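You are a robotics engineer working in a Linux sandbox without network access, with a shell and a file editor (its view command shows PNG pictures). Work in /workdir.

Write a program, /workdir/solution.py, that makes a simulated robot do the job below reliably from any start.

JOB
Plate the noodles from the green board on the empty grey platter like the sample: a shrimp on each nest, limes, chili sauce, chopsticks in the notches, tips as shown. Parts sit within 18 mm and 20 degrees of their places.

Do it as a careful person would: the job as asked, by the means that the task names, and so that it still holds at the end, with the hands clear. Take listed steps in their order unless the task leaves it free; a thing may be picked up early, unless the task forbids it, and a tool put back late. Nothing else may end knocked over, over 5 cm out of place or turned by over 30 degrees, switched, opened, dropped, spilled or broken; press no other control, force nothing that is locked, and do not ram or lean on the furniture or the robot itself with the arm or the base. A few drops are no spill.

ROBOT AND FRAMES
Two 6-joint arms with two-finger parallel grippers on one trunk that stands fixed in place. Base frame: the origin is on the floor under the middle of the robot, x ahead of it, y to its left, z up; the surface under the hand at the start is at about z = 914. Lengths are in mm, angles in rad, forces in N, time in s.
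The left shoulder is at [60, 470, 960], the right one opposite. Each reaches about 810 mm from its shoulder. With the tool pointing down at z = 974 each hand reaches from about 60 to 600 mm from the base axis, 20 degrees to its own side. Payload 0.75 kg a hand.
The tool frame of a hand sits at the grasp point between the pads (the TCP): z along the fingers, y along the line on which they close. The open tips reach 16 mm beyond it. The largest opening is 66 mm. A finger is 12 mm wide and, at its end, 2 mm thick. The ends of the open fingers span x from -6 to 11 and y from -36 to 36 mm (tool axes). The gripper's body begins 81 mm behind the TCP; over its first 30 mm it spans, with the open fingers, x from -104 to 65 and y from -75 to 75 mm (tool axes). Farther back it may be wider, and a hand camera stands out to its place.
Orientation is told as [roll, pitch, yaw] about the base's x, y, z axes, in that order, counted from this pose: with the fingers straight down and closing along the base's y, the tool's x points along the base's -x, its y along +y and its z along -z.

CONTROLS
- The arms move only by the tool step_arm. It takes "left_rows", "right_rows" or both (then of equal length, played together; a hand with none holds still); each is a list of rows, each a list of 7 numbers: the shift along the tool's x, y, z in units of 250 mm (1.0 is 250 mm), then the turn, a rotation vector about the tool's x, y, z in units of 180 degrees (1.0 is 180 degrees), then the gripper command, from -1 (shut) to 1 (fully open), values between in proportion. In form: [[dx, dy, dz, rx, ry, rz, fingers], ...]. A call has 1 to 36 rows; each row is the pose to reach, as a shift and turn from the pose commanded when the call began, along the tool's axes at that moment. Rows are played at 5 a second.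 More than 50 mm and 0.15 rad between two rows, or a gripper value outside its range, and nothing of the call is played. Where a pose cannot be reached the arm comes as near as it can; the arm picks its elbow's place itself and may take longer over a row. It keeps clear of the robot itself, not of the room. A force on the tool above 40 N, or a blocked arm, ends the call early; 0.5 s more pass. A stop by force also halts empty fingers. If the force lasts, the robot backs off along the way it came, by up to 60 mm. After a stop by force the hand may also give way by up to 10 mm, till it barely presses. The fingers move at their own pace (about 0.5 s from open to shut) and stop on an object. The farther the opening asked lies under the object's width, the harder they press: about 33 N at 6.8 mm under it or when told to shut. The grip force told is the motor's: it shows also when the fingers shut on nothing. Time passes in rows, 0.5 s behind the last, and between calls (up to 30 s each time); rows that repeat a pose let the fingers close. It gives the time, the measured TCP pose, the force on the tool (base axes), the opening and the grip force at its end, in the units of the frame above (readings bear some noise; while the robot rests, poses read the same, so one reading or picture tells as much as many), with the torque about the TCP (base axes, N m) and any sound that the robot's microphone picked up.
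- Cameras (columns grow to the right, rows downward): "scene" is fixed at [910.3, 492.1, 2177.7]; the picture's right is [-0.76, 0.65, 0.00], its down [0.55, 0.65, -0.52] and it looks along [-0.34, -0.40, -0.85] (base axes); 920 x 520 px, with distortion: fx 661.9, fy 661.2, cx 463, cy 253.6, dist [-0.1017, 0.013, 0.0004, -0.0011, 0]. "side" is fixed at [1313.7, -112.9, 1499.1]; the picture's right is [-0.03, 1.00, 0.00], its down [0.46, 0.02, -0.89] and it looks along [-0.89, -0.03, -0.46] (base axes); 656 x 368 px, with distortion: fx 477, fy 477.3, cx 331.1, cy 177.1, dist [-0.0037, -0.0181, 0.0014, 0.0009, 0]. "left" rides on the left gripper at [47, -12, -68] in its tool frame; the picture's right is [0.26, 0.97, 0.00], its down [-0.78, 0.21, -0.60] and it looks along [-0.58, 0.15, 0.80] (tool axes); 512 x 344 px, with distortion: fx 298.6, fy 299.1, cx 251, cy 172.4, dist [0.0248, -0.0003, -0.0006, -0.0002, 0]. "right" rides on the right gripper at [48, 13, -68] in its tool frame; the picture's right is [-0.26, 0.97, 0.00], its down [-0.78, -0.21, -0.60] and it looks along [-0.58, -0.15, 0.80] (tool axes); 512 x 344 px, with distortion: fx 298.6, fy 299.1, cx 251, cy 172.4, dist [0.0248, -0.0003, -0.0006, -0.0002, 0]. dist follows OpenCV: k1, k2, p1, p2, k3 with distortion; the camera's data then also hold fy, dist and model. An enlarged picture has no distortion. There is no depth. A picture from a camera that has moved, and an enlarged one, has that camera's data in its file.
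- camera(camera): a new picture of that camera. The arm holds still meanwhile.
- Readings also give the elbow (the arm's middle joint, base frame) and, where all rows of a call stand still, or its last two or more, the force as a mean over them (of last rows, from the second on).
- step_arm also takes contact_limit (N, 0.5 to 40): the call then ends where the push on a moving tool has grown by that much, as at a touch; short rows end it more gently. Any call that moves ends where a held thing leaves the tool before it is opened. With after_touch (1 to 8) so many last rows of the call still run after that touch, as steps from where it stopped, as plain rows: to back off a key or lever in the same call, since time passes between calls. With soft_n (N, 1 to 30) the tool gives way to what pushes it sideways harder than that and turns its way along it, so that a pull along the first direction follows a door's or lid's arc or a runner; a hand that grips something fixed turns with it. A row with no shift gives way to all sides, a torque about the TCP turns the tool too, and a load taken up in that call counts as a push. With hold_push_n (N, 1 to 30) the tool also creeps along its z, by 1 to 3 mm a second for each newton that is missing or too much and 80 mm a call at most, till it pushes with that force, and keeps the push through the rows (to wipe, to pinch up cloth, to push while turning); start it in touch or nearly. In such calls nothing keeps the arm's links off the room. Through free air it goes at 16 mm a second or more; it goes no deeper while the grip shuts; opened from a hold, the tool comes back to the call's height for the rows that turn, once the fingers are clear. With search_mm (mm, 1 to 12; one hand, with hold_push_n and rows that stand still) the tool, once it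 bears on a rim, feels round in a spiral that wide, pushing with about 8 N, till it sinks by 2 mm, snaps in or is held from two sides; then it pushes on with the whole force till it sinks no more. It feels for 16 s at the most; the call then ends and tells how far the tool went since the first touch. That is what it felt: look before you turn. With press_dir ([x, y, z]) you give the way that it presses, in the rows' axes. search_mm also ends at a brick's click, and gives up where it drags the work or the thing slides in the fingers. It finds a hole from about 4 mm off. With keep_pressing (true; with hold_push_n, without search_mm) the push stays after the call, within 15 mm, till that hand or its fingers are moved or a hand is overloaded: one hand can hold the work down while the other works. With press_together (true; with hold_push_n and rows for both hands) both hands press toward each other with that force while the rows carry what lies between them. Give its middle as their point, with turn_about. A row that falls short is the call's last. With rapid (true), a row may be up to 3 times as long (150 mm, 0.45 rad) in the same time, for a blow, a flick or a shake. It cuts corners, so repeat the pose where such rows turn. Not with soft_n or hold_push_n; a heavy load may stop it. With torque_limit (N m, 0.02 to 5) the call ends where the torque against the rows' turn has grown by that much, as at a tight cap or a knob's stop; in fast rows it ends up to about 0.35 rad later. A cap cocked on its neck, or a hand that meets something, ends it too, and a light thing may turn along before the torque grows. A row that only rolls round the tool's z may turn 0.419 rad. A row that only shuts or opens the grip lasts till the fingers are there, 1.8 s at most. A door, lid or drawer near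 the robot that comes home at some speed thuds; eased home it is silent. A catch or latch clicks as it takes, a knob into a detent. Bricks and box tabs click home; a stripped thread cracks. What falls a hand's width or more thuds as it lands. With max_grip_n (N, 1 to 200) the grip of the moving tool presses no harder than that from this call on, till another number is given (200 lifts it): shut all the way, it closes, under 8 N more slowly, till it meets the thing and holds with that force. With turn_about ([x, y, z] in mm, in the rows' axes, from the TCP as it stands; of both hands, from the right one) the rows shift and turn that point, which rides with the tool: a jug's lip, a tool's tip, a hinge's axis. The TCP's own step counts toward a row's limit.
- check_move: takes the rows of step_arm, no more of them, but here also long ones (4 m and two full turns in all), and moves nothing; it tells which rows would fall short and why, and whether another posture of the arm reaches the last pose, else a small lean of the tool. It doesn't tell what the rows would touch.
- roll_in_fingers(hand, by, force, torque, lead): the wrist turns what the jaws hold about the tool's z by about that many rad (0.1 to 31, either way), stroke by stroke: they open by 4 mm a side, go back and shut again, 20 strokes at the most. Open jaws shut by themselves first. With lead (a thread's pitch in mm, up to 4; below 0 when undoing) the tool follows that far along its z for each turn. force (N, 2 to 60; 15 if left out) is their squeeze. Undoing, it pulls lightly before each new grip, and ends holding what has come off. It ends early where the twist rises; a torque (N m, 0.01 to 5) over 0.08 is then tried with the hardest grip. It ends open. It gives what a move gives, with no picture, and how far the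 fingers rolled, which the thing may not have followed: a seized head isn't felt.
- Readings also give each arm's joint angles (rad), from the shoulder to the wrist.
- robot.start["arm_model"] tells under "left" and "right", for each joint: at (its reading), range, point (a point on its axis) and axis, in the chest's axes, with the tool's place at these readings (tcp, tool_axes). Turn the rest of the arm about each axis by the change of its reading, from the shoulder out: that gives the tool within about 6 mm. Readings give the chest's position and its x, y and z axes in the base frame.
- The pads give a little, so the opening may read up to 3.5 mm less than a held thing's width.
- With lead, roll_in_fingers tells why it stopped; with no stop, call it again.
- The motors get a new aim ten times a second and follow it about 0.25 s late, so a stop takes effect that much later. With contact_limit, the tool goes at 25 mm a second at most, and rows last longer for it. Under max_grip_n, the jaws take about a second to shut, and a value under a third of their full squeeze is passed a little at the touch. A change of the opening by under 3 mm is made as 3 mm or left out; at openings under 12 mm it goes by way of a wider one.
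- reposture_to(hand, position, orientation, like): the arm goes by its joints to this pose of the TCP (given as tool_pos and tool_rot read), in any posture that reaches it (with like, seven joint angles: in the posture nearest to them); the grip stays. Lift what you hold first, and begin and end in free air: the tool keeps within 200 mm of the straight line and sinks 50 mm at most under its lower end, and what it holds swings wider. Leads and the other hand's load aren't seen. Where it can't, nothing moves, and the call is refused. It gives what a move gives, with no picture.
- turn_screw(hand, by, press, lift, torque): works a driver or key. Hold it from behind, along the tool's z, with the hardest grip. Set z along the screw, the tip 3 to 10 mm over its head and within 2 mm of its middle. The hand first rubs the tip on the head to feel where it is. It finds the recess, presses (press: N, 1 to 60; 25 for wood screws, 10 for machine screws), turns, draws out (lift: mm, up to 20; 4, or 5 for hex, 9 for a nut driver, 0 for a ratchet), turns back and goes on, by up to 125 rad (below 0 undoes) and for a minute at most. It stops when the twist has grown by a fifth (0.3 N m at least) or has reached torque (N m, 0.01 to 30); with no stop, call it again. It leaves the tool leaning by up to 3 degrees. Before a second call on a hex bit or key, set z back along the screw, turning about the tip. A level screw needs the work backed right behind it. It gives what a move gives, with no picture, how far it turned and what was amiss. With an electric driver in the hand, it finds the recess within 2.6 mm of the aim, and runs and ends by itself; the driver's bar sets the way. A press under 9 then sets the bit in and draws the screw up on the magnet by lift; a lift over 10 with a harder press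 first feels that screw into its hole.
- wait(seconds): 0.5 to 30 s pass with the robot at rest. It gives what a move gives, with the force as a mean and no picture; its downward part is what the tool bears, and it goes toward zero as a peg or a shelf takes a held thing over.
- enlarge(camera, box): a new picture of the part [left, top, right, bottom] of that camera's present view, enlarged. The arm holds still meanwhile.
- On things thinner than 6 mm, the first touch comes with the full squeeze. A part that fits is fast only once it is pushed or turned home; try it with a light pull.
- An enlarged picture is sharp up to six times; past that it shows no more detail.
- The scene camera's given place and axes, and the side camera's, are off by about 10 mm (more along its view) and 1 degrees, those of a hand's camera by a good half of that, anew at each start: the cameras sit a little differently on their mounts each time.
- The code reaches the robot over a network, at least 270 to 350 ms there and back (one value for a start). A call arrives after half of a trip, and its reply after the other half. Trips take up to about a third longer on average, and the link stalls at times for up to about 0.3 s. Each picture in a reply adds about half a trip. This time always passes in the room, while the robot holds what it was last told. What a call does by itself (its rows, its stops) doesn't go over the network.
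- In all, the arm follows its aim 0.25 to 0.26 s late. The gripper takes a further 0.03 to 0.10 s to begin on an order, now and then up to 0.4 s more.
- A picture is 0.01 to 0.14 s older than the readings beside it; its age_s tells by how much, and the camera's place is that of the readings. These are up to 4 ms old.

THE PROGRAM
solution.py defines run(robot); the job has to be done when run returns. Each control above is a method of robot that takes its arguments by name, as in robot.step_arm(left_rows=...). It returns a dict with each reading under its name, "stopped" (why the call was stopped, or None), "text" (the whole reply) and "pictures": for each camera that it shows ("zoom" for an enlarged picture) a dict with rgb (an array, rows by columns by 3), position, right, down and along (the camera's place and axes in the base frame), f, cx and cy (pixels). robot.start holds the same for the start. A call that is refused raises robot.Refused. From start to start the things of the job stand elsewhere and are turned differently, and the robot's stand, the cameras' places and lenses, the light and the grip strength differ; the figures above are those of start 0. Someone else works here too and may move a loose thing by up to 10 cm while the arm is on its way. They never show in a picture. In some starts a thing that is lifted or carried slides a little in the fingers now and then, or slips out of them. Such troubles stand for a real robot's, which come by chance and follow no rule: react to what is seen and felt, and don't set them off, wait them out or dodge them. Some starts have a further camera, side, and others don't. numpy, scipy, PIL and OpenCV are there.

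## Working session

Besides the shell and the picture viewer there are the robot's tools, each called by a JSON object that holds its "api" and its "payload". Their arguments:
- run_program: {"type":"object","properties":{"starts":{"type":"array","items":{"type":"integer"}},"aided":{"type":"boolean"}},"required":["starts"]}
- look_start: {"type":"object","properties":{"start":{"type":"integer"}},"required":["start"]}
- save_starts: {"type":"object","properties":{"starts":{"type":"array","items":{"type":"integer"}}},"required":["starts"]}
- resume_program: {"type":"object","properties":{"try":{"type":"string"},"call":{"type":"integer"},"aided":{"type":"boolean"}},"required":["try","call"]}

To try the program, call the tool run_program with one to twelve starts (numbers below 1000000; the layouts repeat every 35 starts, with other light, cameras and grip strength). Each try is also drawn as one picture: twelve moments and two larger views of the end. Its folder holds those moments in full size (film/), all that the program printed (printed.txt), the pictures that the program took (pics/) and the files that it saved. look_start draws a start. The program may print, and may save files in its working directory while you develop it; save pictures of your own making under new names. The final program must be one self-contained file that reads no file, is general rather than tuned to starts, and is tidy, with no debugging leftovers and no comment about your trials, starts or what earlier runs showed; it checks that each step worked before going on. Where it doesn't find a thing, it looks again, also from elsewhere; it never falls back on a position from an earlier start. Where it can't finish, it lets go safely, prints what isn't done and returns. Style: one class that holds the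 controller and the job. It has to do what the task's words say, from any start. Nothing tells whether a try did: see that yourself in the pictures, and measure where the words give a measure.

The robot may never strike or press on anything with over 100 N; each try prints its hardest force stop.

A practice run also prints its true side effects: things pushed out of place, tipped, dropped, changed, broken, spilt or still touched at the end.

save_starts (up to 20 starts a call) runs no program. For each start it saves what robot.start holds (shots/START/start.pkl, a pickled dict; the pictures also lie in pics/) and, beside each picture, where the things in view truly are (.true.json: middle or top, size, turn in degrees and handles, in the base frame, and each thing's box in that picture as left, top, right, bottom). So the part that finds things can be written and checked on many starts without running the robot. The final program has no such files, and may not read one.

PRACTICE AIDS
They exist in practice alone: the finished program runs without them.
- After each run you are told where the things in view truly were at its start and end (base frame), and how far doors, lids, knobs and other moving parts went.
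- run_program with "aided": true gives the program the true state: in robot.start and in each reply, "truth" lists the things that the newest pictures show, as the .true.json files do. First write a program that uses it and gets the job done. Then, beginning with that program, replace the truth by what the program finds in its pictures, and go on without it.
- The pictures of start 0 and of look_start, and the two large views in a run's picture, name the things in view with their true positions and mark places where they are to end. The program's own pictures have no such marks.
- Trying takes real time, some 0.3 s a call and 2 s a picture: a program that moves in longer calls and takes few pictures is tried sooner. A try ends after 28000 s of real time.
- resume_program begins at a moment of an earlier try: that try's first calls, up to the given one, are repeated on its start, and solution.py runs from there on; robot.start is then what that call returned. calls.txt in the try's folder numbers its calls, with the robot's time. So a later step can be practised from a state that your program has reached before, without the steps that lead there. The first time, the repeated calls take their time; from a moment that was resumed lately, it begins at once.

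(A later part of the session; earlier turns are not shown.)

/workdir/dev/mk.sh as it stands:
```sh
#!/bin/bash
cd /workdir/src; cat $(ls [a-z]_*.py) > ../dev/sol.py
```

```bash
cd /workdir; cat src/e_job.py; cat dev/harness.py
```

```text
    # -------------------------------------------------------------------------------------- looking

    def zoom_on(self, name, margin):
        """An enlarged view of a tray, the things nearest to it and a margin."""
        points = np.vstack([transform(self.tray(name), grid(*np.outer(TRAY_SIZE[name], (-0.5, 0.5)), (20,))),
                            *(transform(thing.pose, 0.7 * KINDS[thing.kind].shape.skin)
                              for thing in self.things if self.nearest_tray(thing) == name)])
        return self.picture('scene', (points[:, None] + margin * np.array([X, -X, Y, -Y])).reshape(-1, 3))

    def view_pose(self, hand, spot, roll, tilt):
        """A pose from which the hand's camera sees a spot on the counter."""
        bearing = np.arctan2(*(spot[:2] - shoulder(hand)[:2])[::-1])
        axes = about(Z, bearing) @ about(Y, -tilt) @ DOWN @ about(Z, roll)
        sight = axes @ unit(np.array([-0.4, 0, 1]))
        return self.within_reach(hand, pose(axes, np.append(spot[:2], COUNTER) + 150 * sight / sight[2]))

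    def calibrate(self):
        """Find the trays, and fit the cameras and the arms to their outlines in views from all sides."""
        self.grip = dict.fromkeys(SIDE, 1.0)
        for hand in SIDE:
            self.park(hand)
        whole = self.picture('scene')
        if not all(self.find_tray(whole, name) for name in TRAYS):
            return False
        views = [self.zoom_on(name, 70) for name in TRAYS]
        for hand, name in (('left', 'board'), ('right', 'platter')):
            for roll, tilt, along in ((-2.3, 0.5, 90), (-1.4, 0, -90), (-0.5, 0.3, 60), (0.4, 0, -60), (1.3, 0.5, 90),
                                      (2.2, 0.1, -90), (0.8, 0.6, None)):
                spot = (transform(self.tray(name), along * X[None])[0] if along else
                        (self.tray('board')[:3, 3] + self.tray('platter')[:3, 3]) / 2)
                self.travel(hand, self.view_pose(hand, spot, roll * SIDE[hand], tilt), 42)
                views.append(self.picture(hand))
            self.park(hand)
            if not self.fit_fingers(hand, views[-7:]):
                return False
        wrong = self.fit_trays(views, (35, 30, 25, 25, 20, 15, 12, 10, 8, 6, 5, 4, 3, 3, 2, 2, 1.5))
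        self.spread *= 6
        whole.pose = self.camera(whole, self.state)
        self.find_front_edge(whole)
        self.orient_board(views[1])
        self.weigh_notches(views[0])
        return len(wrong) < 6 and not any(sight.view.name == 'scene' for sight in wrong)

    def survey(self):
        """Bring all knowledge up to date from the scene camera, with both arms out of its way."""
        for hand in SIDE:
            self.park(hand)
        for margin in (50, 140):
            for name in TRAYS:
                view = self.zoom_on(name, margin)
                if name in self.misplaced_trays(view) and self.find_tray(self.picture('scene'), name):
                    view = self.zoom_on(name, margin + 20)
                    self.fit_trays([view], (15, 12, 10, 8, 6, 5, 4, 3, 2, 1.5))
                for thing in self.things:
                    self.track(view, thing, focus=False)
                self.detect(view)
            if not self.missing():
                return

    def search(self):
        """Look round the trays from close by, until all parts are known."""
        for hand, name in (('left', 'board'), ('right', 'platter')):
            for x, y in ((-1, -1), (0, -1), (1, -1), (1, 1), (0, 1), (-1, 1)):
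                if self.missing():
                    spot = transform(self.tray(name), np.array([[150 * x, 0.4 * TRAY_SIZE[name][1] * y, 0]]))[0]
                    self.travel(hand, self.view_pose(hand, spot, self.rng.uniform(-1, 1), 0.3))
                    view = self.picture(hand)
                    self.misplaced_trays(view)
                    self.detect(view)
            self.park(hand)

    def look_at(self, hand, thing):
        """Measure a thing with the hand's camera. Gives whether it is still there."""
        view = self.picture(hand)
        self.misplaced_trays(view)
        self.track(view, thing, focus=True)
        return self.knows(thing)

    def check_held(self, view):
        """Measure how the part sits between the fingers. (A chopstick is squared up by them.)"""
        thing, tool = self.held, view.pose @ inverse(self.eye(view.name, self.state))
        thing.pose, back = tool @ thing.in_hand, inverse(view.pose)
        if thing.kind == 'stick':
            return
        evidence = evidence_for(view, thing.kind, view.hidden)
        area = agreement(view, thing.kind, evidence, back @ thing.pose)[1] * (1 - NEUTRAL)

        def judge(poses):
            change = difference(thing.in_hand, inverse(tool) @ poses)
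            doubt = 0.006 * np.linalg.norm(change * (1, 1, 4, 30, 30, 20), axis=-1)
            return poses, agreement(view, thing.kind, evidence, back @ poses)[0] / area - doubt
        play = KINDS[thing.kind].play + (0, 0, 3, 0, 0, 0)
        thing.pose = climb(judge, thing.pose[None], 0.6 * play, 10, self.rng)[0]
        seen = inverse(tool) @ self.polish(view, thing, view.hidden).pose
        change = np.append((seen - thing.in_hand)[:3, 3], difference(inverse(seen), inverse(thing.in_hand))[3:])
        change *= change ** 2 / (change ** 2 + np.square(IN_HAND_NOISE))
        thing.in_hand = pose(turn(change[3:]) @ thing.in_hand[:3, :3], thing.in_hand[:3, 3] + change[:3])
        thing.pose = tool @ thing.in_hand

    # -------------------------------------------------------------------------------------- the job

    def approach(self, move):
        """Bring the hand over a thing and look at it from there, until the grip is settled. Gives that grip, or None."""
        hand, thing, grip = move.hand, move.thing, self.choose_grip(move)
        for attempt in range(4):
            before, self.grip[hand] = grip, 2 * grip.opening / OPEN - 1
            if not self.travel(hand, grip.tool @ pose(position=-48 * Z)):
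                self.failed_grips.append(grip.tool)
                return None
            grip = self.choose_grip(move, before.tool) if self.look_at(hand, thing) else None
            if grip is None:
                break
            change = difference(before.tool, grip.tool)
            if np.linalg.norm(change[:3]) < 8 and np.linalg.norm(change[3:]) < 0.25:
                return grip
        self.failed_grips.append(before.tool)
        return None

    def pick(self, move):
        """Take a thing and try the grip with a short lift. Gives whether it is in the hand."""
        hand, thing, grip = move.hand, move.thing, self.approach(move)
        if grip is None:
            return False
        self.grip[hand] = 2 * grip.opening / OPEN - 1
        tips = fingers_at(grip.tool, grip.opening)
        touch = thing.kind == 'lime' and (tips[:, 2] - height_at(self.ground, tips)).min() < FLOOR_GAP + 1
        if (self.move(hand, [grip.tool @ pose(position=-36 * Z)], 8) and self.settle(hand, shifted(grip.tool, 2 * touch * Z), 6)
                and (not touch or self.touch_down(hand, grip.tool))):
            thing.shut = 0.68 * grip.width * (thing.kind == 'lime')  # if it slips, the tips are not to sweep the ground
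            thing.width, start = self.set_fingers(hand, thing.shut, max_grip_n=GRIP_FORCE[thing.kind]), self.tool(hand)
            if abs(thing.width + 1 - grip.width) < 0.1 * grip.width + 3 and self.pinches(hand, thing):
                self.move(hand, [shifted(start, 9 * Z)], 3)
                if self.set_fingers(hand, thing.shut) > thing.width - 1.5:
                    self.things, self.held = self.others(thing), thing
                    thing.origin, thing.grip, thing.in_hand = start, grip, inverse(grip.tool) @ thing.pose
                    thing.in_hand[[0, 2], 3] = (inverse(start) @ thing.pose)[[0, 2], 3]
                    return True
                if self.pinches(hand, thing):
                    self.move(hand, [shifted(start, 2 * Z)], 3, touching=True)
            self.distrust(thing.kind, grip)
        self.failed_grips.append(grip.tool)
        self.let_go(hand, grip.opening)
        return False

    def distrust(self, kind, grip):
        """Prefer other ways to hold this kind of part after a grip has slipped."""
        extra = 0.7 * (self.grip_costs[kind] - GRIPS[kind].costs) + 1.5 * (GRIPS[kind].widths == grip.width)
        self.grip_costs[kind] = GRIPS[kind].costs + extra - extra.min()

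    def shove(self, move):
        """Push a thing along a planned path, if a close look finds it where it was taken to be."""
        hand, thing, before = move.hand, move.thing, move.thing.pose
        self.grip[hand] = 2 * move.opening / OPEN - 1
        if (self.travel(hand, move.path[0] @ pose(position=-48 * Z)) and self.look_at(hand, thing)
                and np.linalg.norm(difference(before, thing.pose) * (1, 1, 1, 12, 12, 12)) < 6):
            if self.move(hand, [move.path[0] @ pose(position=-36 * Z)], 8) and self.settle(hand, move.path[0], 6):
                self.move(hand, move.path[1:], 5, touching=True)
                self.move(hand, [move.path[-2]], 5, touching=True)
            self.things = self.others(thing)
            self.let_go(hand, move.opening)

    def let_go(self, hand, opening):
        """Open the fingers and draw them back along their length."""
        self.held = None
        self.set_fingers(hand, opening)
        self.move(hand, [self.tool(hand) @ pose(position=-back * Z) for back in (12, 50)], 10)

    def put_pose(self, hand, goal):
        """The best tool pose that sets the held part down on a goal, or None."""
        thing, width = self.held, self.readings[hand + '_gripper_width']
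        kind, turns, drops = KINDS[thing.kind], LEEWAY[thing.kind], np.array([0, 1, 2, 3.5, 5])
        errors = np.vstack([np.zeros(6), self.rng.uniform(-1, 1, (30, 6))])
        exact = (goal @ turns.poses)[:, None]
        rough = exact @ twist(errors * kind.doubt)
        exact_low, rough_low = (transform(poses, kind.shape.skin)[..., 2].min(-1, keepdims=True) for poses in (exact, rough))
        tools = shifted((rough @ inverse(thing.in_hand))[:, :, None], (exact_low - rough_low + drops)[..., None] * Z)
        costs = self.strain(hand, tools, min(width + 11, OPEN), width, self.obstacles(self.things))
        costs = costs + turns.costs[:, None, None] + 3 * np.linalg.norm(errors, axis=1, keepdims=True) + 0.7 * drops
        return tools.reshape(-1, 4, 4)[costs.argmin()] if np.isfinite(costs).any() else None

    def carry(self, hand, goal):
        """Bring the held part over a goal and check there how it sits in the fingers. Gives the tool's last pose, or None."""
        tool = self.put_pose(hand, goal)
        for attempt in range(4):
            if tool is None or not self.travel(hand, shifted(tool, 14 * Z), 24):
                break
            name, view = self.nearest_tray(Record(pose=goal)), self.picture(hand)
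            on_tray = inverse(self.tray(name)) @ goal
            self.check_held(view)
            if name in self.misplaced_trays(view) and name in self.misplaced_trays(self.zoom_on(name, 50)):
                break
            goal = self.tray(name) @ on_tray
            before, tool = tool, self.put_pose(hand, goal)
            if tool is not None and np.linalg.norm(difference(before, tool) * (1, 1, 1, 40, 40, 40)) < 14:
                return tool
        return None

    def put(self, move):
        """Set the held part down on its goal or, where that fails, back where it was."""
        hand, thing = move.hand, self.held
        tool = self.carry(hand, move.goal)
        if tool is None and self.still_holds(hand):
            self.failed_grips.append(thing.origin)
            tool = shifted(thing.origin, Z)
            self.travel(hand, shifted(tool, 14 * Z), 24)
        if tool is not None and self.settle(hand, shifted(tool, 6 * Z), 6):
            self.move(hand, [shifted(tool, -Z)], 3, touching=True)
        if self.pinches(hand, thing):
            thing.pose = levelled(KINDS[thing.kind].shape, self.tool(hand) @ thing.in_hand, self.support(thing.kind))
            self.things.append(thing)
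        else:
            self.distrust(thing.kind, thing.grip)
        self.let_go(hand, min(thing.width + 11, OPEN))
        if self.knows(thing):
            self.look_at(hand, thing)

    def work(self):
        """Gives the places that are still empty at the end."""
        if not any(self.calibrate() for attempt in range(2)):
            return self.places()
        if self.notch_vote < 0:
            self.state[SLOT['platter']][2] += np.pi
            self.map_ground()
        searches = 0
        for attempt in range(80):
            self.survey()
            places = self.places()
            move = self.next_move(places)
            if move is None:
                if all(place.thing for place in places) or searches == 3:
                    break
                searches += 1
                self.search()
                continue
            self.tries[move.thing.kind] += 1
            if move.path is not None:
                self.shove(move)
            elif self.pick(move):
                self.put(move)
                self.relays = 0 if move.final else self.relays + 1
        return [place for place in places if not place.thing]


def run(robot):
    empty = Plater(robot).work()
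    print('Not done: ' + ', '.join(place.kind for place in empty) if empty else 'All parts are plated.')
"""development wrapper: logs everything, the controller itself never sees the truth"""
import pickle,time,traceback,sys
from sol import *
import sol,viz
np.set_printoptions(linewidth=220,suppress=True,precision=1)
NAME={'noodle nest':'nest','jumbo shrimp':'shrimp','lime wedge':'lime','chili sauce dish':'dish','red chopstick':'stick'}
class Log:
    def __init__(s,robot,start=None):
        s.r=robot; s.start=start or robot.start; s.Refused=robot.Refused; s.n=0; s.truth=s.start.get('truth'); s.f=open('log.pkl','wb'); pickle.dump(('start',{},s.start),s.f); s.t0=time.time()
    def __getattr__(s,name):
        def f(**k):
            r=getattr(s.r,name)(**k); s.n+=1; q=dict(r); q['pictures']={}
            for c,p in r.get('pictures',{}).items():
                q['pictures'][c]=dict(p,rgb=cv2.imencode('.png',p['rgb'])[1]); s.truth=r.get('truth')
            pickle.dump((name,k,q),s.f); s.f.flush(); return r
        return f
OUT=None
def say(*a):
    global OUT
    OUT=OUT or open('dbg.txt','w'); print(*a,file=OUT,flush=True)
class Dbg(Plater):
    mv=None; sights=()
    def play(s,hand,aims,**k):
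        s.mv=s.mv or open('moves.pkl','wb'); s.played=aims; return super().play(hand,aims,**k)
    def tag(s): return f"[{s.robot.n} {s.readings['t']:.0f}s]"
    def move(s,hand,w,pace,**k):
        q0=joints_of(hand,s.read_tool(hand)); a0=s.aim[hand]; s.played=[]; ok=super().move(hand,w,pace,**k); pickle.dump(dict(hand=hand,q0=q0,a0=a0,aims=np.array(s.played),a1=s.aim[hand],q1=joints_of(hand,s.read_tool(hand)),ok=ok,pace=pace,held=s.held and s.held.kind,n=s.robot.n),s.mv); s.mv.flush(); T=s.within_reach(hand,w[-1]); M=s.tool(hand)
        say(s.tag(),'   move',hand[0],pace,'to',T[:3,3],'err',M[:3,3]-T[:3,3],f'{np.degrees(np.linalg.norm(difference(T,M)[3:])):.1f}',f'up {s.upward_push(hand):.1f}','w',s.readings[hand+'_gripper_width'],s.readings[hand+'_finger_force'],(s.readings['stopped'] or '')[:70],'SHORT'*('out of reach' in s.readings['text']),s.readings.get('sound') or s.readings.get('sounds') or ''); return ok
    def set_fingers(s,hand,o,**k):
        w=super().set_fingers(hand,o,**k); say(s.tag(),'   fingers',round(o,1),'->',w,s.readings[hand+'_finger_force'],(s.readings['stopped'] or '')[:60]); return w
    def cmp(s,t):
        T=[x for x in s.robot.truth or [] if NAME.get(x['name'])==t.kind]
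        if not T: return ''
        G=s.gauge(); p=transform(G,t.pose[None,:3,3])[0]; x=min(T,key=lambda x:np.linalg.norm(p-x['centre']))
        return f"err {p-x['centre']} yaw {0 if KINDS[t.kind].round else np.degrees(wrapped(np.arctan2(t.pose[1,0],t.pose[0,0])+heading(G)-np.radians(x['yaw']))):.0f} tilt {np.degrees(lean(t.pose)):.0f}/{x['tilt']}"
    def gauge(s):
        s.tt=getattr(s,'tt',{})
        for x in (s.robot.start.get('truth') or [])*(not s.tt)+(s.robot.truth or []): s.tt[x['name']]=np.array(x['centre'],float)
        try: A=np.array([s.tt['oblong platter'],s.tt['garnish board']])[:,:2]
        except KeyError: return np.eye(4)
        B=np.array([s.tray('platter')[:2,3],s.tray('board')[:2,3]]); a=np.arctan2(*(A[1]-A[0])[::-1])-np.arctan2(*(B[1]-B[0])[::-1]); R=about(Z,a)
        return pose(R,np.append(A.mean(0),0)-R@np.append(B.mean(0),0))
    def snap(s,view):
        if not hasattr(s.robot,'L'): cv2.imwrite(f'v{s.robot.n:03d}.jpg',viz.draw(s,view),[1,85])
    def misplaced_trays(s,view):
        w=super().misplaced_trays(view); say(s.tag(),'  see',view.name,' '.join(f'{x.name[0]}{x.share*10:.0f}' for x in s.sights if x.share==x.share),'WRONG'*len(w))
        if s.held: s.snap(view)
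        return w
    def track(s,view,t,focus):
        old=t.pose.copy(); super().track(view,t,focus); d=difference(old,t.pose); d[5]*=not KINDS[t.kind].round
        if not s.knows(t): say(f'        LOST {t.kind} {old[:3,3]} m{t.match:.2f}',s.cmp(t))
        elif np.linalg.norm(d[:3])>2.5 or np.linalg.norm(d[3:])>.15 or focus: say(f'        upd {t.kind} {t.pose[:3,3]} by {np.linalg.norm(d[:3]):.1f}/{np.degrees(np.linalg.norm(d[3:])):.0f} m{t.match:.2f} e{t.edge:.2f} {s.cmp(t)}')
        if focus: s.snap(view)
    def detect(s,view):
        n=len(s.things); super().detect(view); s.snap(view)
        for t in s.things[n:]: say(f'        NEW {t.kind} {t.pose[:3,3]} m{t.match:.2f} e{t.edge:.2f} {s.cmp(t)}')
    def check_held(s,view):
        old=s.held.in_hand; super().check_held(view); d=difference(old,s.held.in_hand); say(s.tag(),'  held',s.held.kind,'shift(tool)',s.held.in_hand[:3,3]-old[:3,3],'turn',np.degrees(old[:3,:3]@d[3:]),f'm{s.held.match:.2f} e{s.held.edge:.2f}',s.cmp(s.held))
    def calibrate(s):
        ok=super().calibrate(); G=s.gauge(); say(s.tag(),'calibrated',ok,'vote',round(s.notch_vote,1),' '.join(f'{x.name[0]}{x.share*10:.0f}' for x in s.sights if x.share==x.share),'gauge',G[:2,3],'edge',np.polyval(s.front_edge,[-300,100,500]),*[np.degrees(s.state[SLOT[h,'joints']]) for h in SIDE]); return ok
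    def dump(s):
        D={k:v for k,v in s.__dict__.items() if k not in('robot','mv','sights','ground','wider_ground','focus','room','fits')}
        D['things']=[Record(**{k:(None if k=='view' else v) for k,v in t.__dict__.items()}) for t in s.things]
        D['readings']={k:v for k,v in s.readings.items() if k!='pictures'}; D['n']=s.robot.n; D['truth']=s.robot.truth
        pickle.dump(D,open(f'st{s.robot.n:03d}.pkl','wb'))
    @classmethod
    def resumed(cls,robot,folder,n):
        import lg
        D=pickle.load(open(f'/workdir/runs/{folder}/st{n:03d}.pkl','rb')); start=pickle.load(open(f'/workdir/runs/{folder}/log.pkl','rb'))[2]
        robot=Log(robot,start); robot.n=D.pop('n'); robot.truth=D.pop('truth'); s=cls(robot); s.__dict__.update(D); s.map_ground(); return s
    def next_move(s,places):
        s.dump(); t0=time.time(); m=super().next_move(places); say(s.tag(),'PLACES',''.join('x' if p.thing else '-' for p in places),'missing',s.missing(),f'real {time.time()-s.robot.t0:.0f}s')
        if m: s.focus=m.thing; say(s.tag(),'MOVE',m.thing.kind,m.hand,'shove' if m.path is not None else 'final' if m.final else 'relay',f'cost {m.cost:.1f}',m.thing.pose[:3,3],f'lean {np.degrees(lean(m.thing.pose)):.0f}','->',(m.goal if m.path is None else m.path[-1])[:3,3],s.cmp(m.thing))
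        return m
    def choose_grip(s,m,near=None):
        g=super().choose_grip(m,near); say(s.tag(),'  grip',g and f'w{g.width} tilt {180-np.degrees(lean(g.tool)):.0f} at {g.tool[:3,3]}'); return g
    def pick(s,m):
        ok=super().pick(m)
        if not ok: say(s.tag(),'PICK FAILED')
        return ok
def run(robot,cls=Dbg):
    try:
        P=cls(Log(robot)); e=P.work(); print('empty:',[p.kind for p in e or []]); say('END',[p.kind for p in e or []])
    except Exception: say(traceback.format_exc()); print(traceback.format_exc()[-600:])
```

```bash
cd /workdir/dev; export OMP_NUM_THREADS=1; bash mk.sh; python -c "import sol" && echo ok; cat lm.py; cat ff.py; cat sum.py; cat replay.py
```

```text
ok
# per-attempt table of picks of one kind
import sys,re,glob
kind=sys.argv[1]
for d in sorted(sum([glob.glob(f'/workdir/runs/{a}*') for a in sys.argv[2:]],[])):
    T=open(d+'/dbg.txt').read(); o=[]
    for b in re.split(r'\n(?=\[\d+ \d+s\] MOVE )',T)[1:]:
        h=b.split('\n')[0].split()
        if h[3]!=kind: continue
        if h[5]=='shove': o.append('~'); continue
        g=re.findall(r'grip w([\d.]+) tilt (\d+)',b); f=re.findall(r'fingers 0 -> ([\d.]+)',b); ln=re.search(r'lean (\d+)',b)[1]
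        if not f: o.append('(noclose)'); continue
        o.append(f"{h[0][1:]}{h[4][0]}:w{float(g[-1][0]):.0f}t{g[-1][1]}{'L'+ln if int(ln)>3 else ''}:{float(f[0]):.1f}{'✗' if 'PICK FAILED' in b else 'D' if 'held thing' in b else ''}")
    print(d.split('_start')[-1],' '.join(o))
import sys,re,glob,numpy as np
for d in sorted(sum([glob.glob(f'/workdir/runs/{a}*') for a in sys.argv[1:]],[])):
    T=open(d+'/dbg.txt').read(); o={}
    for b in re.split(r'\n(?=\[\d+ \d+s\] MOVE )',T)[1:]:
        h=b.split('\n')[0].split(); f=re.findall(r'fingers 0 -> ([\d.]+) ([\d.]+)',b)
        c=re.findall(r'move . 24 .* w ([\d.]+) ([\d.]+)',b)
        if len(f)>1 and 'PICK FAILED' not in b and c and 'held thing' not in b: o.setdefault(h[3],[]).append([float(f[0][0]),float(f[0][1]),float(c[-1][0])-float(f[0][0])])
    print(d.split('_start')[-1],' | '.join(f"{k[:2]} w{np.median(np.array(v)[:,0]):.1f} F{np.min(np.array(v)[:,1]):.1f}-{np.max(np.array(v)[:,1]):.1f} dw{np.min(np.array(v)[:,2]):.1f}" for k,v in o.items()))
import sys,re,glob
for d in sorted(sum([glob.glob(f'/workdir/runs/{a}*') for a in sys.argv[1:]],[])):
    L=open(d+'/dbg.txt').read().split('\n'); o=[]; n=''
    last=''
    for l in L:
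        m=re.match(r'\[(\d+) (\d+)s\]',l); n=m[1] if m else n
        if 'calibrated' in l: o.append('cal '+' '.join(l.split()[3:6]))
        if ' MOVE ' in l: w=l.split(); o.append(f"{n}:{w[3][:2]}{w[4][0].upper()}{'>'*(w[5]=='relay')}{'~'*(w[5]=='shove')}{float(w[7]):.0f}")
        if 'PICK FAILED' in l: o.append('FAIL')
        if 'LOST' in l: o.append('lost-'+l.split()[1][:2])
        if 'WRONG' in l: o.append('WRONG')
        if 'SHORT' in l: o.append('SHORT@'+n)
        if 'stopped' in l: o.append(('DROP@' if 'held' in l else 'STOP@')+n)
        if 'missing' in l and 'missing []' not in l: o.append('miss'+re.search(r'missing (\[.*\])',l)[1].replace("'",''))
        if 'PLACES' in l: last=l.split()[3]+' '+l.split()[1]+' real '+l.split()[-1]
        if 'Error' in l or l.startswith('END'): o.append(l[:150])
    print(d.split('/')[-1],' '.join(o),'|',last)
"""feeds logged replies to the program"""
from harness import *
import lg
class Replay:
    class Refused(Exception): pass
    def __init__(s,folder):
        s.L=lg.stream(f'/workdir/runs/{folder}/log.pkl'); s.start=s.L[0][2]; s.n=0; s.truth=s.start.get('truth'); s.t0=time.time()
    def get(s,n):
        r=dict(s.L[n][2]); r['pictures']={c:dict(p,rgb=cv2.imdecode(p['rgb'],1)) for c,p in r['pictures'].items()}
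        if r['pictures']: s.truth=r.get('truth')
        return r
    def __getattr__(s,name):
        def f(**k):
            s.n+=1; assert s.L[s.n][0]==name,(s.n,name,s.L[s.n][0]); return s.get(s.n)
        return f
def restored(folder,n,cls=Plater):
    R=Replay(folder); D=pickle.load(open(f'/workdir/runs/{folder}/st{n:03d}.pkl','rb')); R.n=D.pop('n'); R.truth=D.pop('truth'); s=cls(R); s.__dict__.update(D); s.map_ground(); return s
def view_at(s,n):
    R=s.robot; k=n
    while R.L[k][0] in('camera','enlarge'): k-=1
    s.readings=R.L[k][2]; R.n=n-1; name,a,_=R.L[n]
    return s.picture(a['camera'],None if name=='camera' else np.array([[400,0,914.],[500,100,914]]))
```

```bash
cd /workdir/dev; export OMP_NUM_THREADS=1; sed -i 's/fingers 0 -> /fingers [\\d.]+ -> /' lm.py ff.py; python lm.py lime 024 023 022; python sum.py 024
```

```text
11 
12 
152 
43 
46 
8 
82 
9 
210 (noclose) (noclose) 234l:w52t16:49.4 252r:w22t11:19.5 ~ 287l:w22t8:20.0 308r:w22t8:20.0
211 284l:w52t48:49.9 (noclose) ~ 325r:w22t25:19.9
213 213l:w22t18:19.8 ~ 246l:w22t8:19.8✗ 261l:w22t8:19.8✗ 277l:w22t18:19.5✗ 291l:w22t8:19.8✗ 307l:w22t11:19.8✗ 325l:w22t8:19.8✗ 342l:w22t18:19.8✗ 358l:w22t8:19.8✗ 373l:w22t8:19.8✗ (noclose) ~ 405l:w22t8:19.8✗ 557l:w22t8:19.8✗ 572l:w22t18:19.8✗ 590l:w22t18:19.5✗ 606l:w52t0:50.7
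214 257r:w52t24:41.7✗ 270r:w52t16:49.3 (noclose) ~ (noclose) ~ ~ 336r:w22t18:19.6
215 (noclose) ~ 288l:w22t8:20.1 312r:w22t8:20.1 ~ 349l:w22t33:19.8 372r:w22t8:19.8
216 269l:w52t16:49.8 290r:w22t41:19.8 314l:w52t0:49.8 337l:w52t0:49.5 360l:w52t0:49.5 381l:w52t0:49.8 405l:w52t0:49.5 428l:w52t0:49.5 452l:w52t0:49.5 471l:w52t0:49.5 492l:w52t0:49.5 513l:w52t0:48.9 537l:w52t0:49.8 559l:w52t0:50.4 636r:w22t49:20.1 658l:w22t33:19.5 677r:w22t25:19.5
219 257l:w22t8:19.8 278r:w22t11:20.1 ~ 308l:w52t16:0.0✗ 328l:w52t8:0.0✗ 345l:w52t0:50.2 366r:w22t11:19.8
221 214r:w22t25:19.5 ~ 250l:w22t33:19.5 273r:w22t18:19.8
223 294l:w22t18:19.6 316r:w52t8:49.6 ~ 351l:w22t33:20.0
236 (noclose) (noclose) (noclose) (noclose) ~ 292l:w52t40:48.6D ~ ~ ~ ~ ~ ~ ~ 397l:w22t41:20.0 477l:w22t41:19.7 ~ ~ (noclose) (noclose) (noclose) 550l:w52t48:0.0✗ 570l:w22t41:19.4 596l:w52t40:49.7 624l:w52t40:49.4 ~ ~ 674l:w52t8:49.4✗ (noclose) ~ 707l:w52t8:49.7 729r:w22t25:19.7 752r:w22t25:19.2
247 244l:w22t33:19.8 265l:w22t33:20.0 284r:w22t8:20.2
253 255l:w52t16:36.0✗ 271l:w52t16:50.1 294r:w22t8:20.3 ~ 324l:w52t0:35.7✗ ~ (noclose) ~ 364l:w52t0:50.0 386r:w22t8:20.4✗ 404r:w22t8:19.9
259 310l:w52t8:49.0 330r:w22t41:19.5 353l:w23t2L11:21.7 375r:w22t25:19.1 400r:w22t25:19.8
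261 342l:w52t48:50.0 369l:w22t8:20.0 390r:w22t25:20.0 415r:w22t25:20.0
263 ~ 202l:w52t0:50.4 222l:w22t18:19.7 ~ 253l:w52t35L51:50.1 274l:w52t18L50:49.8 (noclose) 302l:w52t28L49:50.3 ~ 337l:w52t51L53:50.4 366l:w52t26L61:49.8 387r:w22t25:19.7
264 
268 272l:w22t8:19.9 298r:w22t18:18.5✗ 315r:w22t18:18.9 ~ 352l:w52t48:49.3 376r:w22t8:19.9
269 244l:w22t25:19.7 266r:w22t33:19.7 288r:w22t33:19.9 (noclose) ~ 328l:w22t17:19.4 347r:w22t18:19.0✗ 364r:w22t25:19.7
274 272r:w52t40:50.0 294r:w52t0:49.7 ~ 322l:w52t8:49.4 346r:w22t18:19.2
277 237l:w22t8:20.0 257r:w22t8:19.8 (noclose) ~ 294l:w22t11:20.0 315r:w22t11:19.2
024_start247 cal True vote -2.2 41:neL2 59:neL>4 lost-ne FAIL 64:neL>3 83:neR0 101:neL>3 118:neR0 136:shL>5 154:shR2 173:shL>3 191:shR1 208:shL>3 227:shR0 244:liL2 265:liL>21 284:liR0 305:diR2 324:stL>4 345:stR1 364:stL>3 385:stR0 405:stR0 END [] | xxxxxxxxxxx 1112s] real 1370s
024_start253 cal True vote 3.0 39:neL>3 58:neR0 79:neL>3 98:neR0 lost-ne FAIL 105:neR0 124:neL>3 141:neR0 160:shR2 180:shL>3 198:shR0 220:shL>3 237:shR0 255:liL>4 FAIL 271:liL>5 294:liR0 312:liL~8 324:liL>5 DROP@330 FAIL 335:liL~7 346:liL>7 WRONG FAIL 353:liL~7 364:liL>8 386:liR0 DROP@397 FAIL 404:liR2 426:diR2 447:stL>5 467:stR1 486:stL>4 505:stR1 END [] | xxxxxxxxxxx 1336s] real 1564s
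024_start259 cal True vote -3.1 39:neL>6 60:neR4 82:neL>4 104:neR1 130:neR2 155:neL>3 175:neR0 194:shL>10 212:shR8 233:shL>6 250:shR4 271:shL>3 290:shR1 310:liL>10 330:liR7 353:liL>6 375:liR2 400:liR2 426:diL1 446:stL3 469:stL3 END [] | xxxxxxxxxxx 1209s] real 1497s
024_start261 cal True vote -2.5 39:neL>7 58:neR5 lost-ne FAIL 64:neR5 83:neL>4 105:neR2 125:neR2 148:neL>3 165:neR0 182:shL>14 201:shR11 222:shR12 245:shR13 266:shL>8 284:shR5 304:shL>4 322:shR1 342:liL7 369:liL>6 390:liR3 415:liR4 439:diL2 457:stL2 477:stL2 END ['shrimp'] | xxxxx-xxxxx 1225s] real 1475s
024_start263 cal True vote 2.9 39:neL>3 66:neR0 85:neL1 111:neL0 132:shL3 151:shL1 170:shL0 190:liL~8 202:liL>4 222:liL1 242:liL~9 253:liL>8 274:liL>9 295:liR2 FAIL 302:liL>11 324:liL~13 337:liL>13 lost-li 366:liL>16 387:liR2 408:diL>4 425:diR2 446:stL>6 465:stR2 486:stL>5 507:stR2 END [] | xxxxxxxxxxx 1311s] real 1551s
024_start264 cal True vote 2.4 | 
024_start268 cal True vote -3.4 39:neL>3 60:neR0 83:neL>3 102:neR0 119:neL>3 137:neR0 154:shL>5 173:shR3 191:shL>3 212:shR0 230:shL>3 251:shR0 272:liL>4 298:liR1 DROP@309 FAIL 315:liR2 339:liL~21 352:liL>10 376:liR2 400:diR1 425:stL3 446:stL4 END [] | xxxxxxxxxxx 1302s] real 1573s
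024_start269 cal True vote -3.5 39:neL>4 57:neR2 74:neL>2 94:neR0 114:neL2 131:shL>6 149:shR4 171:shL>3 188:shR1 207:shL>3 227:shR0 244:liL>9 266:liR6 288:liR6 312:liL>10 FAIL 317:liL~11 328:liL>4 347:liR2 DROP@359 FAIL 364:liR4 387:diL1 407:stL1 425:stL1 END [] | xxxxxxxxxxx 1123s] real 1386s
024_start274 cal True vote -2.3 39:neL1 58:neL>3 77:neR1 96:neL>4 119:neR0 138:shL>3 157:shR1 177:shL>3 197:shR1 217:shL>4 FAIL 222:shL~9 234:shL>3 252:shR0 272:liR>7 294:liR0 317:liL~10 322:liL>4 346:liR1 369:diR0 WRONG 387:stL>6 407:stR2 428:stL>5 447:stR2 END [] | xxxxxxxxxxx 1174s] real 1418s
024_start277 cal True vote -2.6 41:neL>3 59:neR0 76:neL>3 94:neR0 112:neR3 130:shL>3 147:shR0 166:shL>3 184:shR0 203:shL>3 220:shR0 237:liL>3 257:liR0 278:liL>6 FAIL 283:liL~9 294:liL>3 315:liR0 336:diL>3 354:diR0 374:stL3 394:stL4 END [] | xxxxxxxxxxx 1060s] real 1302s
```

```bash
cd /workdir/runs; f(){ awk -v a=$2 -v b=$3 '{ if (match($0,/^\[[0-9]+/)) n=substr($0,2,RLENGTH-1)+0; if (n>=a && n<=b) print }' $1/dbg.txt | cut -c1-200; }; f 024_start253 255 270; echo; f 024_start253 386 403; echo; f 024_start268 298 315; echo; f 024_start269 347 364
```

```text
[255 687s]   see scene p9 b10 
[255 687s] PLACES xxxxxx----- missing [] real 918s
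[255 687s] MOVE lime left relay cost 4.1 [527.6  68.8 934.4] lean 0 -> [360.  -30.  924.4] err [-0.4 -0.4  0.4] yaw -0 tilt 0/0
[255 687s]   grip w52.0 tilt 16 at [526.5  71.2 942.8]
[256 700s]    move l 36 to [520.6  83.  989. ] err [ 0.8 -3.   0.9] 0.2 up -1.2 w 63.6 0.0   
[257 700s]   see left p7 b10 
        upd lime [527.4  69.3 934.4] by 0.2/0 m0.94 e0.98 err [-0.4 -0.3  0.4] yaw 0 tilt 0/0
[257 700s]   grip w52.0 tilt 16 at [526.2  71.7 942.8]
[258 702s]    move l 8 to [521.7  80.6 977.4] err [-0.6 -0.1 -0.7] 0.2 up 0.1 w 63.6 0.0   
[259 704s]    move l 6 to [526.2  71.7 944.8] err [-1.9  2.1 -3.5] 0.8 up 0.1 w 63.6 0.0   
[260 705s]    move l 6 to [526.2  71.7 944.8] err [ 0.4 -0.5 -1.2] 0.3 up -0.9 w 63.6 0.1   
[261 706s]    move l 3 to [526.2  71.7 941.8] err [-0.4  0.6  0.2] 0.2 up 0.7 w 63.6 0.2   
[262 707s]    move l 3 to [526.2  71.7 940.8] err [-0.5  1.1  0.8] 0.2 up 0.9 w 63.6 0.0   
[263 708s]    move l 3 to [526.2  71.7 939.8] err [ 1.6 -0.5  1.3] 0.4 up -1.1 w 63.6 0.1   
[264 709s]    move l 3 to [526.2  71.7 938.8] err [ 0.4 -0.4  2.6] 0.4 up 1.4 w 63.6 0.1   
[265 710s]    move l 3 to [526.2  71.7 937.8] err [ 0.3 -0.2  3.6] 0.4 up 4.7 w 63.6 0.0   
[266 712s]    fingers 35.4 -> 36.0 0.6 
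[267 714s]    fingers 64.0 -> 63.3 0.0 
[268 716s]    move l 10 to [516.1  78.9 989.2] err [ 0.2  1.9 -0.7] 0.1 up -2.4 w 64.0 0.1   
[268 716s] PICK FAILED
[269 723s]    move l 42 to [ 250.  700. 1140.] err [-0.6  0.2  2.9] 0.6 up 0.3 w 64.0 0.0   
[270 723s]   see scene p10 b10 
        upd lime [520.2  79.3 934.4] by 12.7/5 m0.95 e1.00 err [-1.5  0.6  0.4] yaw -1 tilt 0/0

[386 1011s]   see scene p10 b10 
[386 1011s] PLACES xxxxxx-x--- missing [] real 1265s
[386 1011s] MOVE lime right final cost 0.3 [389.5  -2.3 924.4] lean 0 -> [ 456.6 -262.7  930.4] err [-1.   0.1  0.4] yaw -0 tilt 0/0
[386 1011s]   grip w21.5 tilt 8 at [378.5  -5.2 933.7]
[388 1026s]    move r 36 to [378.3 -11.9 981.3] err [-2.5  1.4  1.3] 0.3 up -1.4 w 33.9 0.2   
[389 1026s]   see right b10 
        upd lime [389.5  -2.3 924.4] by 0.5/0 m0.73 e0.93 err [-1.   0.5  0.4] yaw -0 tilt 0/0
[389 1026s]   grip w21.5 tilt 8 at [378.6  -5.2 933.7]
[390 1029s]    move r 8 to [378.4 -10.2 969.4] err [ 2.7 -0.5  0.1] 0.4 up 1.2 w 33.9 0.1   
[391 1031s]    move r 6 to [378.6  -5.2 935.7] err [ 3.3 -0.7 -1.4] 0.5 up 1.1 w 33.9 0.1   
[392 1032s]    move r 6 to [378.6  -5.2 935.7] err [ 0.8 -1.4 -1.4] 0.1 up 1.1 w 33.9 0.1   
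[393 1033s]    move r 6 to [378.6  -5.2 935.7] err [ 0.5 -0.3 -1.8] 0.1 up -0.2 w 33.9 0.1   
[394 1034s]    move r 3 to [378.6  -5.2 932.7] err [0.8 0.4 0.3] 0.3 up 3.0 w 33.6 0.1   
[395 1035s]    move r 3 to [378.6  -5.2 931.7] err [0.9 0.5 1.3] 0.3 up 8.5 w 33.7 0.1   
[396 1037s]    fingers 14.6 -> 20.4 11.0 
[397 1038s]    move r 3 to [379.5  -6.1 941.2] err [-0.2 -1.1  4.3] 0.5 up -2.0 w 13.4 0.0 stopped in row 4 (right hand): the held thing left the tool; the comma  
[398 1040s]    fingers 14.6 -> 13.4 0.0 
[399 1042s]    fingers 33.5 -> 33.5 0.1 
[400 1044s]    move r 10 to [379.4 -14.1 994.4] err [ 0.9  0.2 13.6] 1.4 up -1.6 w 33.5 0.0   
[400 1044s] PICK FAILED
[402 1058s]    move r 42 to [ 250. -700. 1140.] err [ 0.9  0.4 -0.4] 0.4 up -1.0 w 33.5 0.0   
[403 1058s]   see scene p10 b10 

[298 845s]   see scene p10 b10 
[298 845s] PLACES xxxxxx----- missing [] real 1113s
[298 845s] MOVE lime right final cost 0.8 [329.4  31.1 924.4] lean 0 -> [ 586.4 -132.7  930.4] err [-1.   1.2  0.4] yaw 1 tilt 0/0
[298 845s]   grip w21.5 tilt 18 at [333.3  29.6 935.2]
[300 863s]    move r 36 to [343.4  18.9 980.9] err [-1.8  2.8  2.6] 0.3 up -1.0 w 33.9 0.3   
[301 863s]   see right b10 
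        upd lime [329.5  29.2 924.4] by 1.7/3 m0.84 e0.83 err [-1.2 -0.4  0.4] yaw -2 tilt 0/0
[301 863s]   grip w21.5 tilt 18 at [333.3  27.4 935.2]
[302 866s]    move r 8 to [340.4  19.  969.5] err [ 1.2 -0.5  2.1] 0.2 up 1.3 w 33.9 0.0   
[303 869s]    move r 6 to [333.3  27.4 937.2] err [ 0.2 -0.8  1.5] 0.3 up 0.4 w 33.9 0.0   
[304 870s]    move r 6 to [333.3  27.4 937.2] err [ 1.3 -0.5 -0.1] 0.2 up -1.4 w 33.9 0.0   
[305 872s]    move r 3 to [333.3  27.4 934.2] err [ 1.1 -0.4  0.9] 0.4 up 0.8 w 33.9 0.1   
[306 873s]    move r 3 to [333.3  27.4 933.2] err [-0.  -0.4  0.9] 0.2 up -1.3 w 33.9 0.1   
[307 874s]    move r 3 to [333.3  27.4 932.2] err [0.3 0.7 1.3] 0.5 up 4.8 w 33.6 0.0   
[308 877s]    fingers 14.6 -> 18.5 9.9 
[309 878s]    move r 3 to [334.2  27.2 942.2] err [-0.5 -0.6 -0.3] 0.1 up -3.3 w 24.5 0.1 stopped in row 3 (right hand): the held thing left the tool; the comma  
[310 880s]    fingers 14.6 -> 14.3 0.1 
[311 882s]    fingers 33.5 -> 33.2 0.0 
[312 884s]    move r 10 to [343.4  14.4 989.6] err [ 0.3 -0.4 13.4] 1.8 up -1.1 w 33.2 0.1   
[312 884s] PICK FAILED
[313 891s]    move r 42 to [ 250. -700. 1140.] err [1.9 1.6 1.5] 0.3 up 0.5 w 33.2 0.2   
[314 891s]   see scene p9 b10 
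        upd lime [327.7  31.1 924.4] by 2.6/7 m0.77 e1.00 err [-0.9 -0.5  0.4] yaw -0 tilt 0/0
[315 891s]   see scene p9 b10 
[315 891s] PLACES xxxxxx----- missing [] real 1159s
[315 891s] MOVE lime right final cost 2.5 [327.7  31.  924.4] lean 0 -> [ 586.6 -133.   930.4] err [-0.9 -0.6  0.4] yaw -0 tilt 0/0
[315 891s]   grip w21.5 tilt 18 at [333.5  24.5 933.7]

[347 903s]   see scene p9 b10 
[347 903s] PLACES xxxxxx-x--- missing [] real 1167s
[347 903s] MOVE lime right final cost 1.7 [375.3 -28.7 930.4] lean 0 -> [518.3 -36.2 930.4] err [ 0.1 -0.1  0.4] yaw 0 tilt 0/0
[347 903s]   grip w21.5 tilt 18 at [368.8 -23.  939.7]
[348 915s]    move r 36 to [356.8 -14.4 985.4] err [-1.1  1.4  2.1] 0.5 up -1.8 w 33.8 0.1   
[349 915s]   see right p9 b10 
        upd lime [375.  -28.5 930.4] by 0.8/0 m0.86 e1.00 err [-0.5  0.6  0.4] yaw 0 tilt 0/0
[349 915s]   grip w21.5 tilt 18 at [368.4 -22.8 939.7]
[350 917s]    move r 8 to [359.5 -16.3 974. ] err [ 1.3 -1.   3.1] 0.2 up 0.7 w 33.8 0.0   
[351 920s]    move r 6 to [368.4 -22.8 941.7] err [ 0.1 -0.1  1.6] 0.4 up 1.6 w 33.8 0.2   
[352 921s]    move r 6 to [368.4 -22.8 941.7] err [-0.4  1.3  1.5] 0.6 up 2.0 w 33.8 0.1   
[353 922s]    move r 6 to [368.4 -22.8 941.7] err [-0.8  1.  -1. ] 0.3 up -2.1 w 33.8 0.1   
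[354 923s]    move r 3 to [368.4 -22.8 938.7] err [0.2 0.4 1.4] 0.5 up 1.6 w 33.8 0.0   
[355 924s]    move r 3 to [368.4 -22.8 937.7] err [ 0.6 -0.3  1.1] 0.3 up -1.3 w 33.8 0.0   
[356 925s]    move r 3 to [368.4 -22.8 936.7] err [ 0.6 -0.2  1.3] 0.3 up 9.6 w 34.1 0.6   
[357 927s]    fingers 14.6 -> 19.0 10.5 
[358 929s]    move r 3 to [368.2 -22.2 946.1] err [-0.2 -0.7 -4.1] 0.2 up -0.5 w 15.6 5.5   
[359 930s]    fingers 14.6 -> 12.0 4.3 stopped in row 2 (right hand): the held thing left the tool;
[360 932s]    fingers 33.5 -> 33.8 0.2 
[361 934s]    move r 10 to [354.7 -12.1 997.4] err [-0.7 -0.3 10.7] 1.6 up -2.2 w 33.8 0.1   
[361 934s] PICK FAILED
[362 941s]    move r 42 to [ 250. -700. 1140.] err [-4.6  0.7  3.5] 0.6 up 0.4 w 33.8 0.1   
[363 941s]   see scene p10 b10 
        upd lime [377.8 -33.4 930.4] by 5.4/7 m0.90 e0.97 err [-0.8 -0.2  0.4] yaw 0 tilt 0/0
[364 941s]   see scene p9 b10 
[364 941s] PLACES xxxxxx-x--- missing [] real 1206s
[364 941s] MOVE lime right final cost 3.7 [377.7 -33.1 930.4] lean 0 -> [518.5 -36.5 930.4] err [-0.8 -0.2  0.4] yaw 0 tilt 0/0
[364 941s]   grip w21.5 tilt 25 at [373.1 -32.2 941.5]
```

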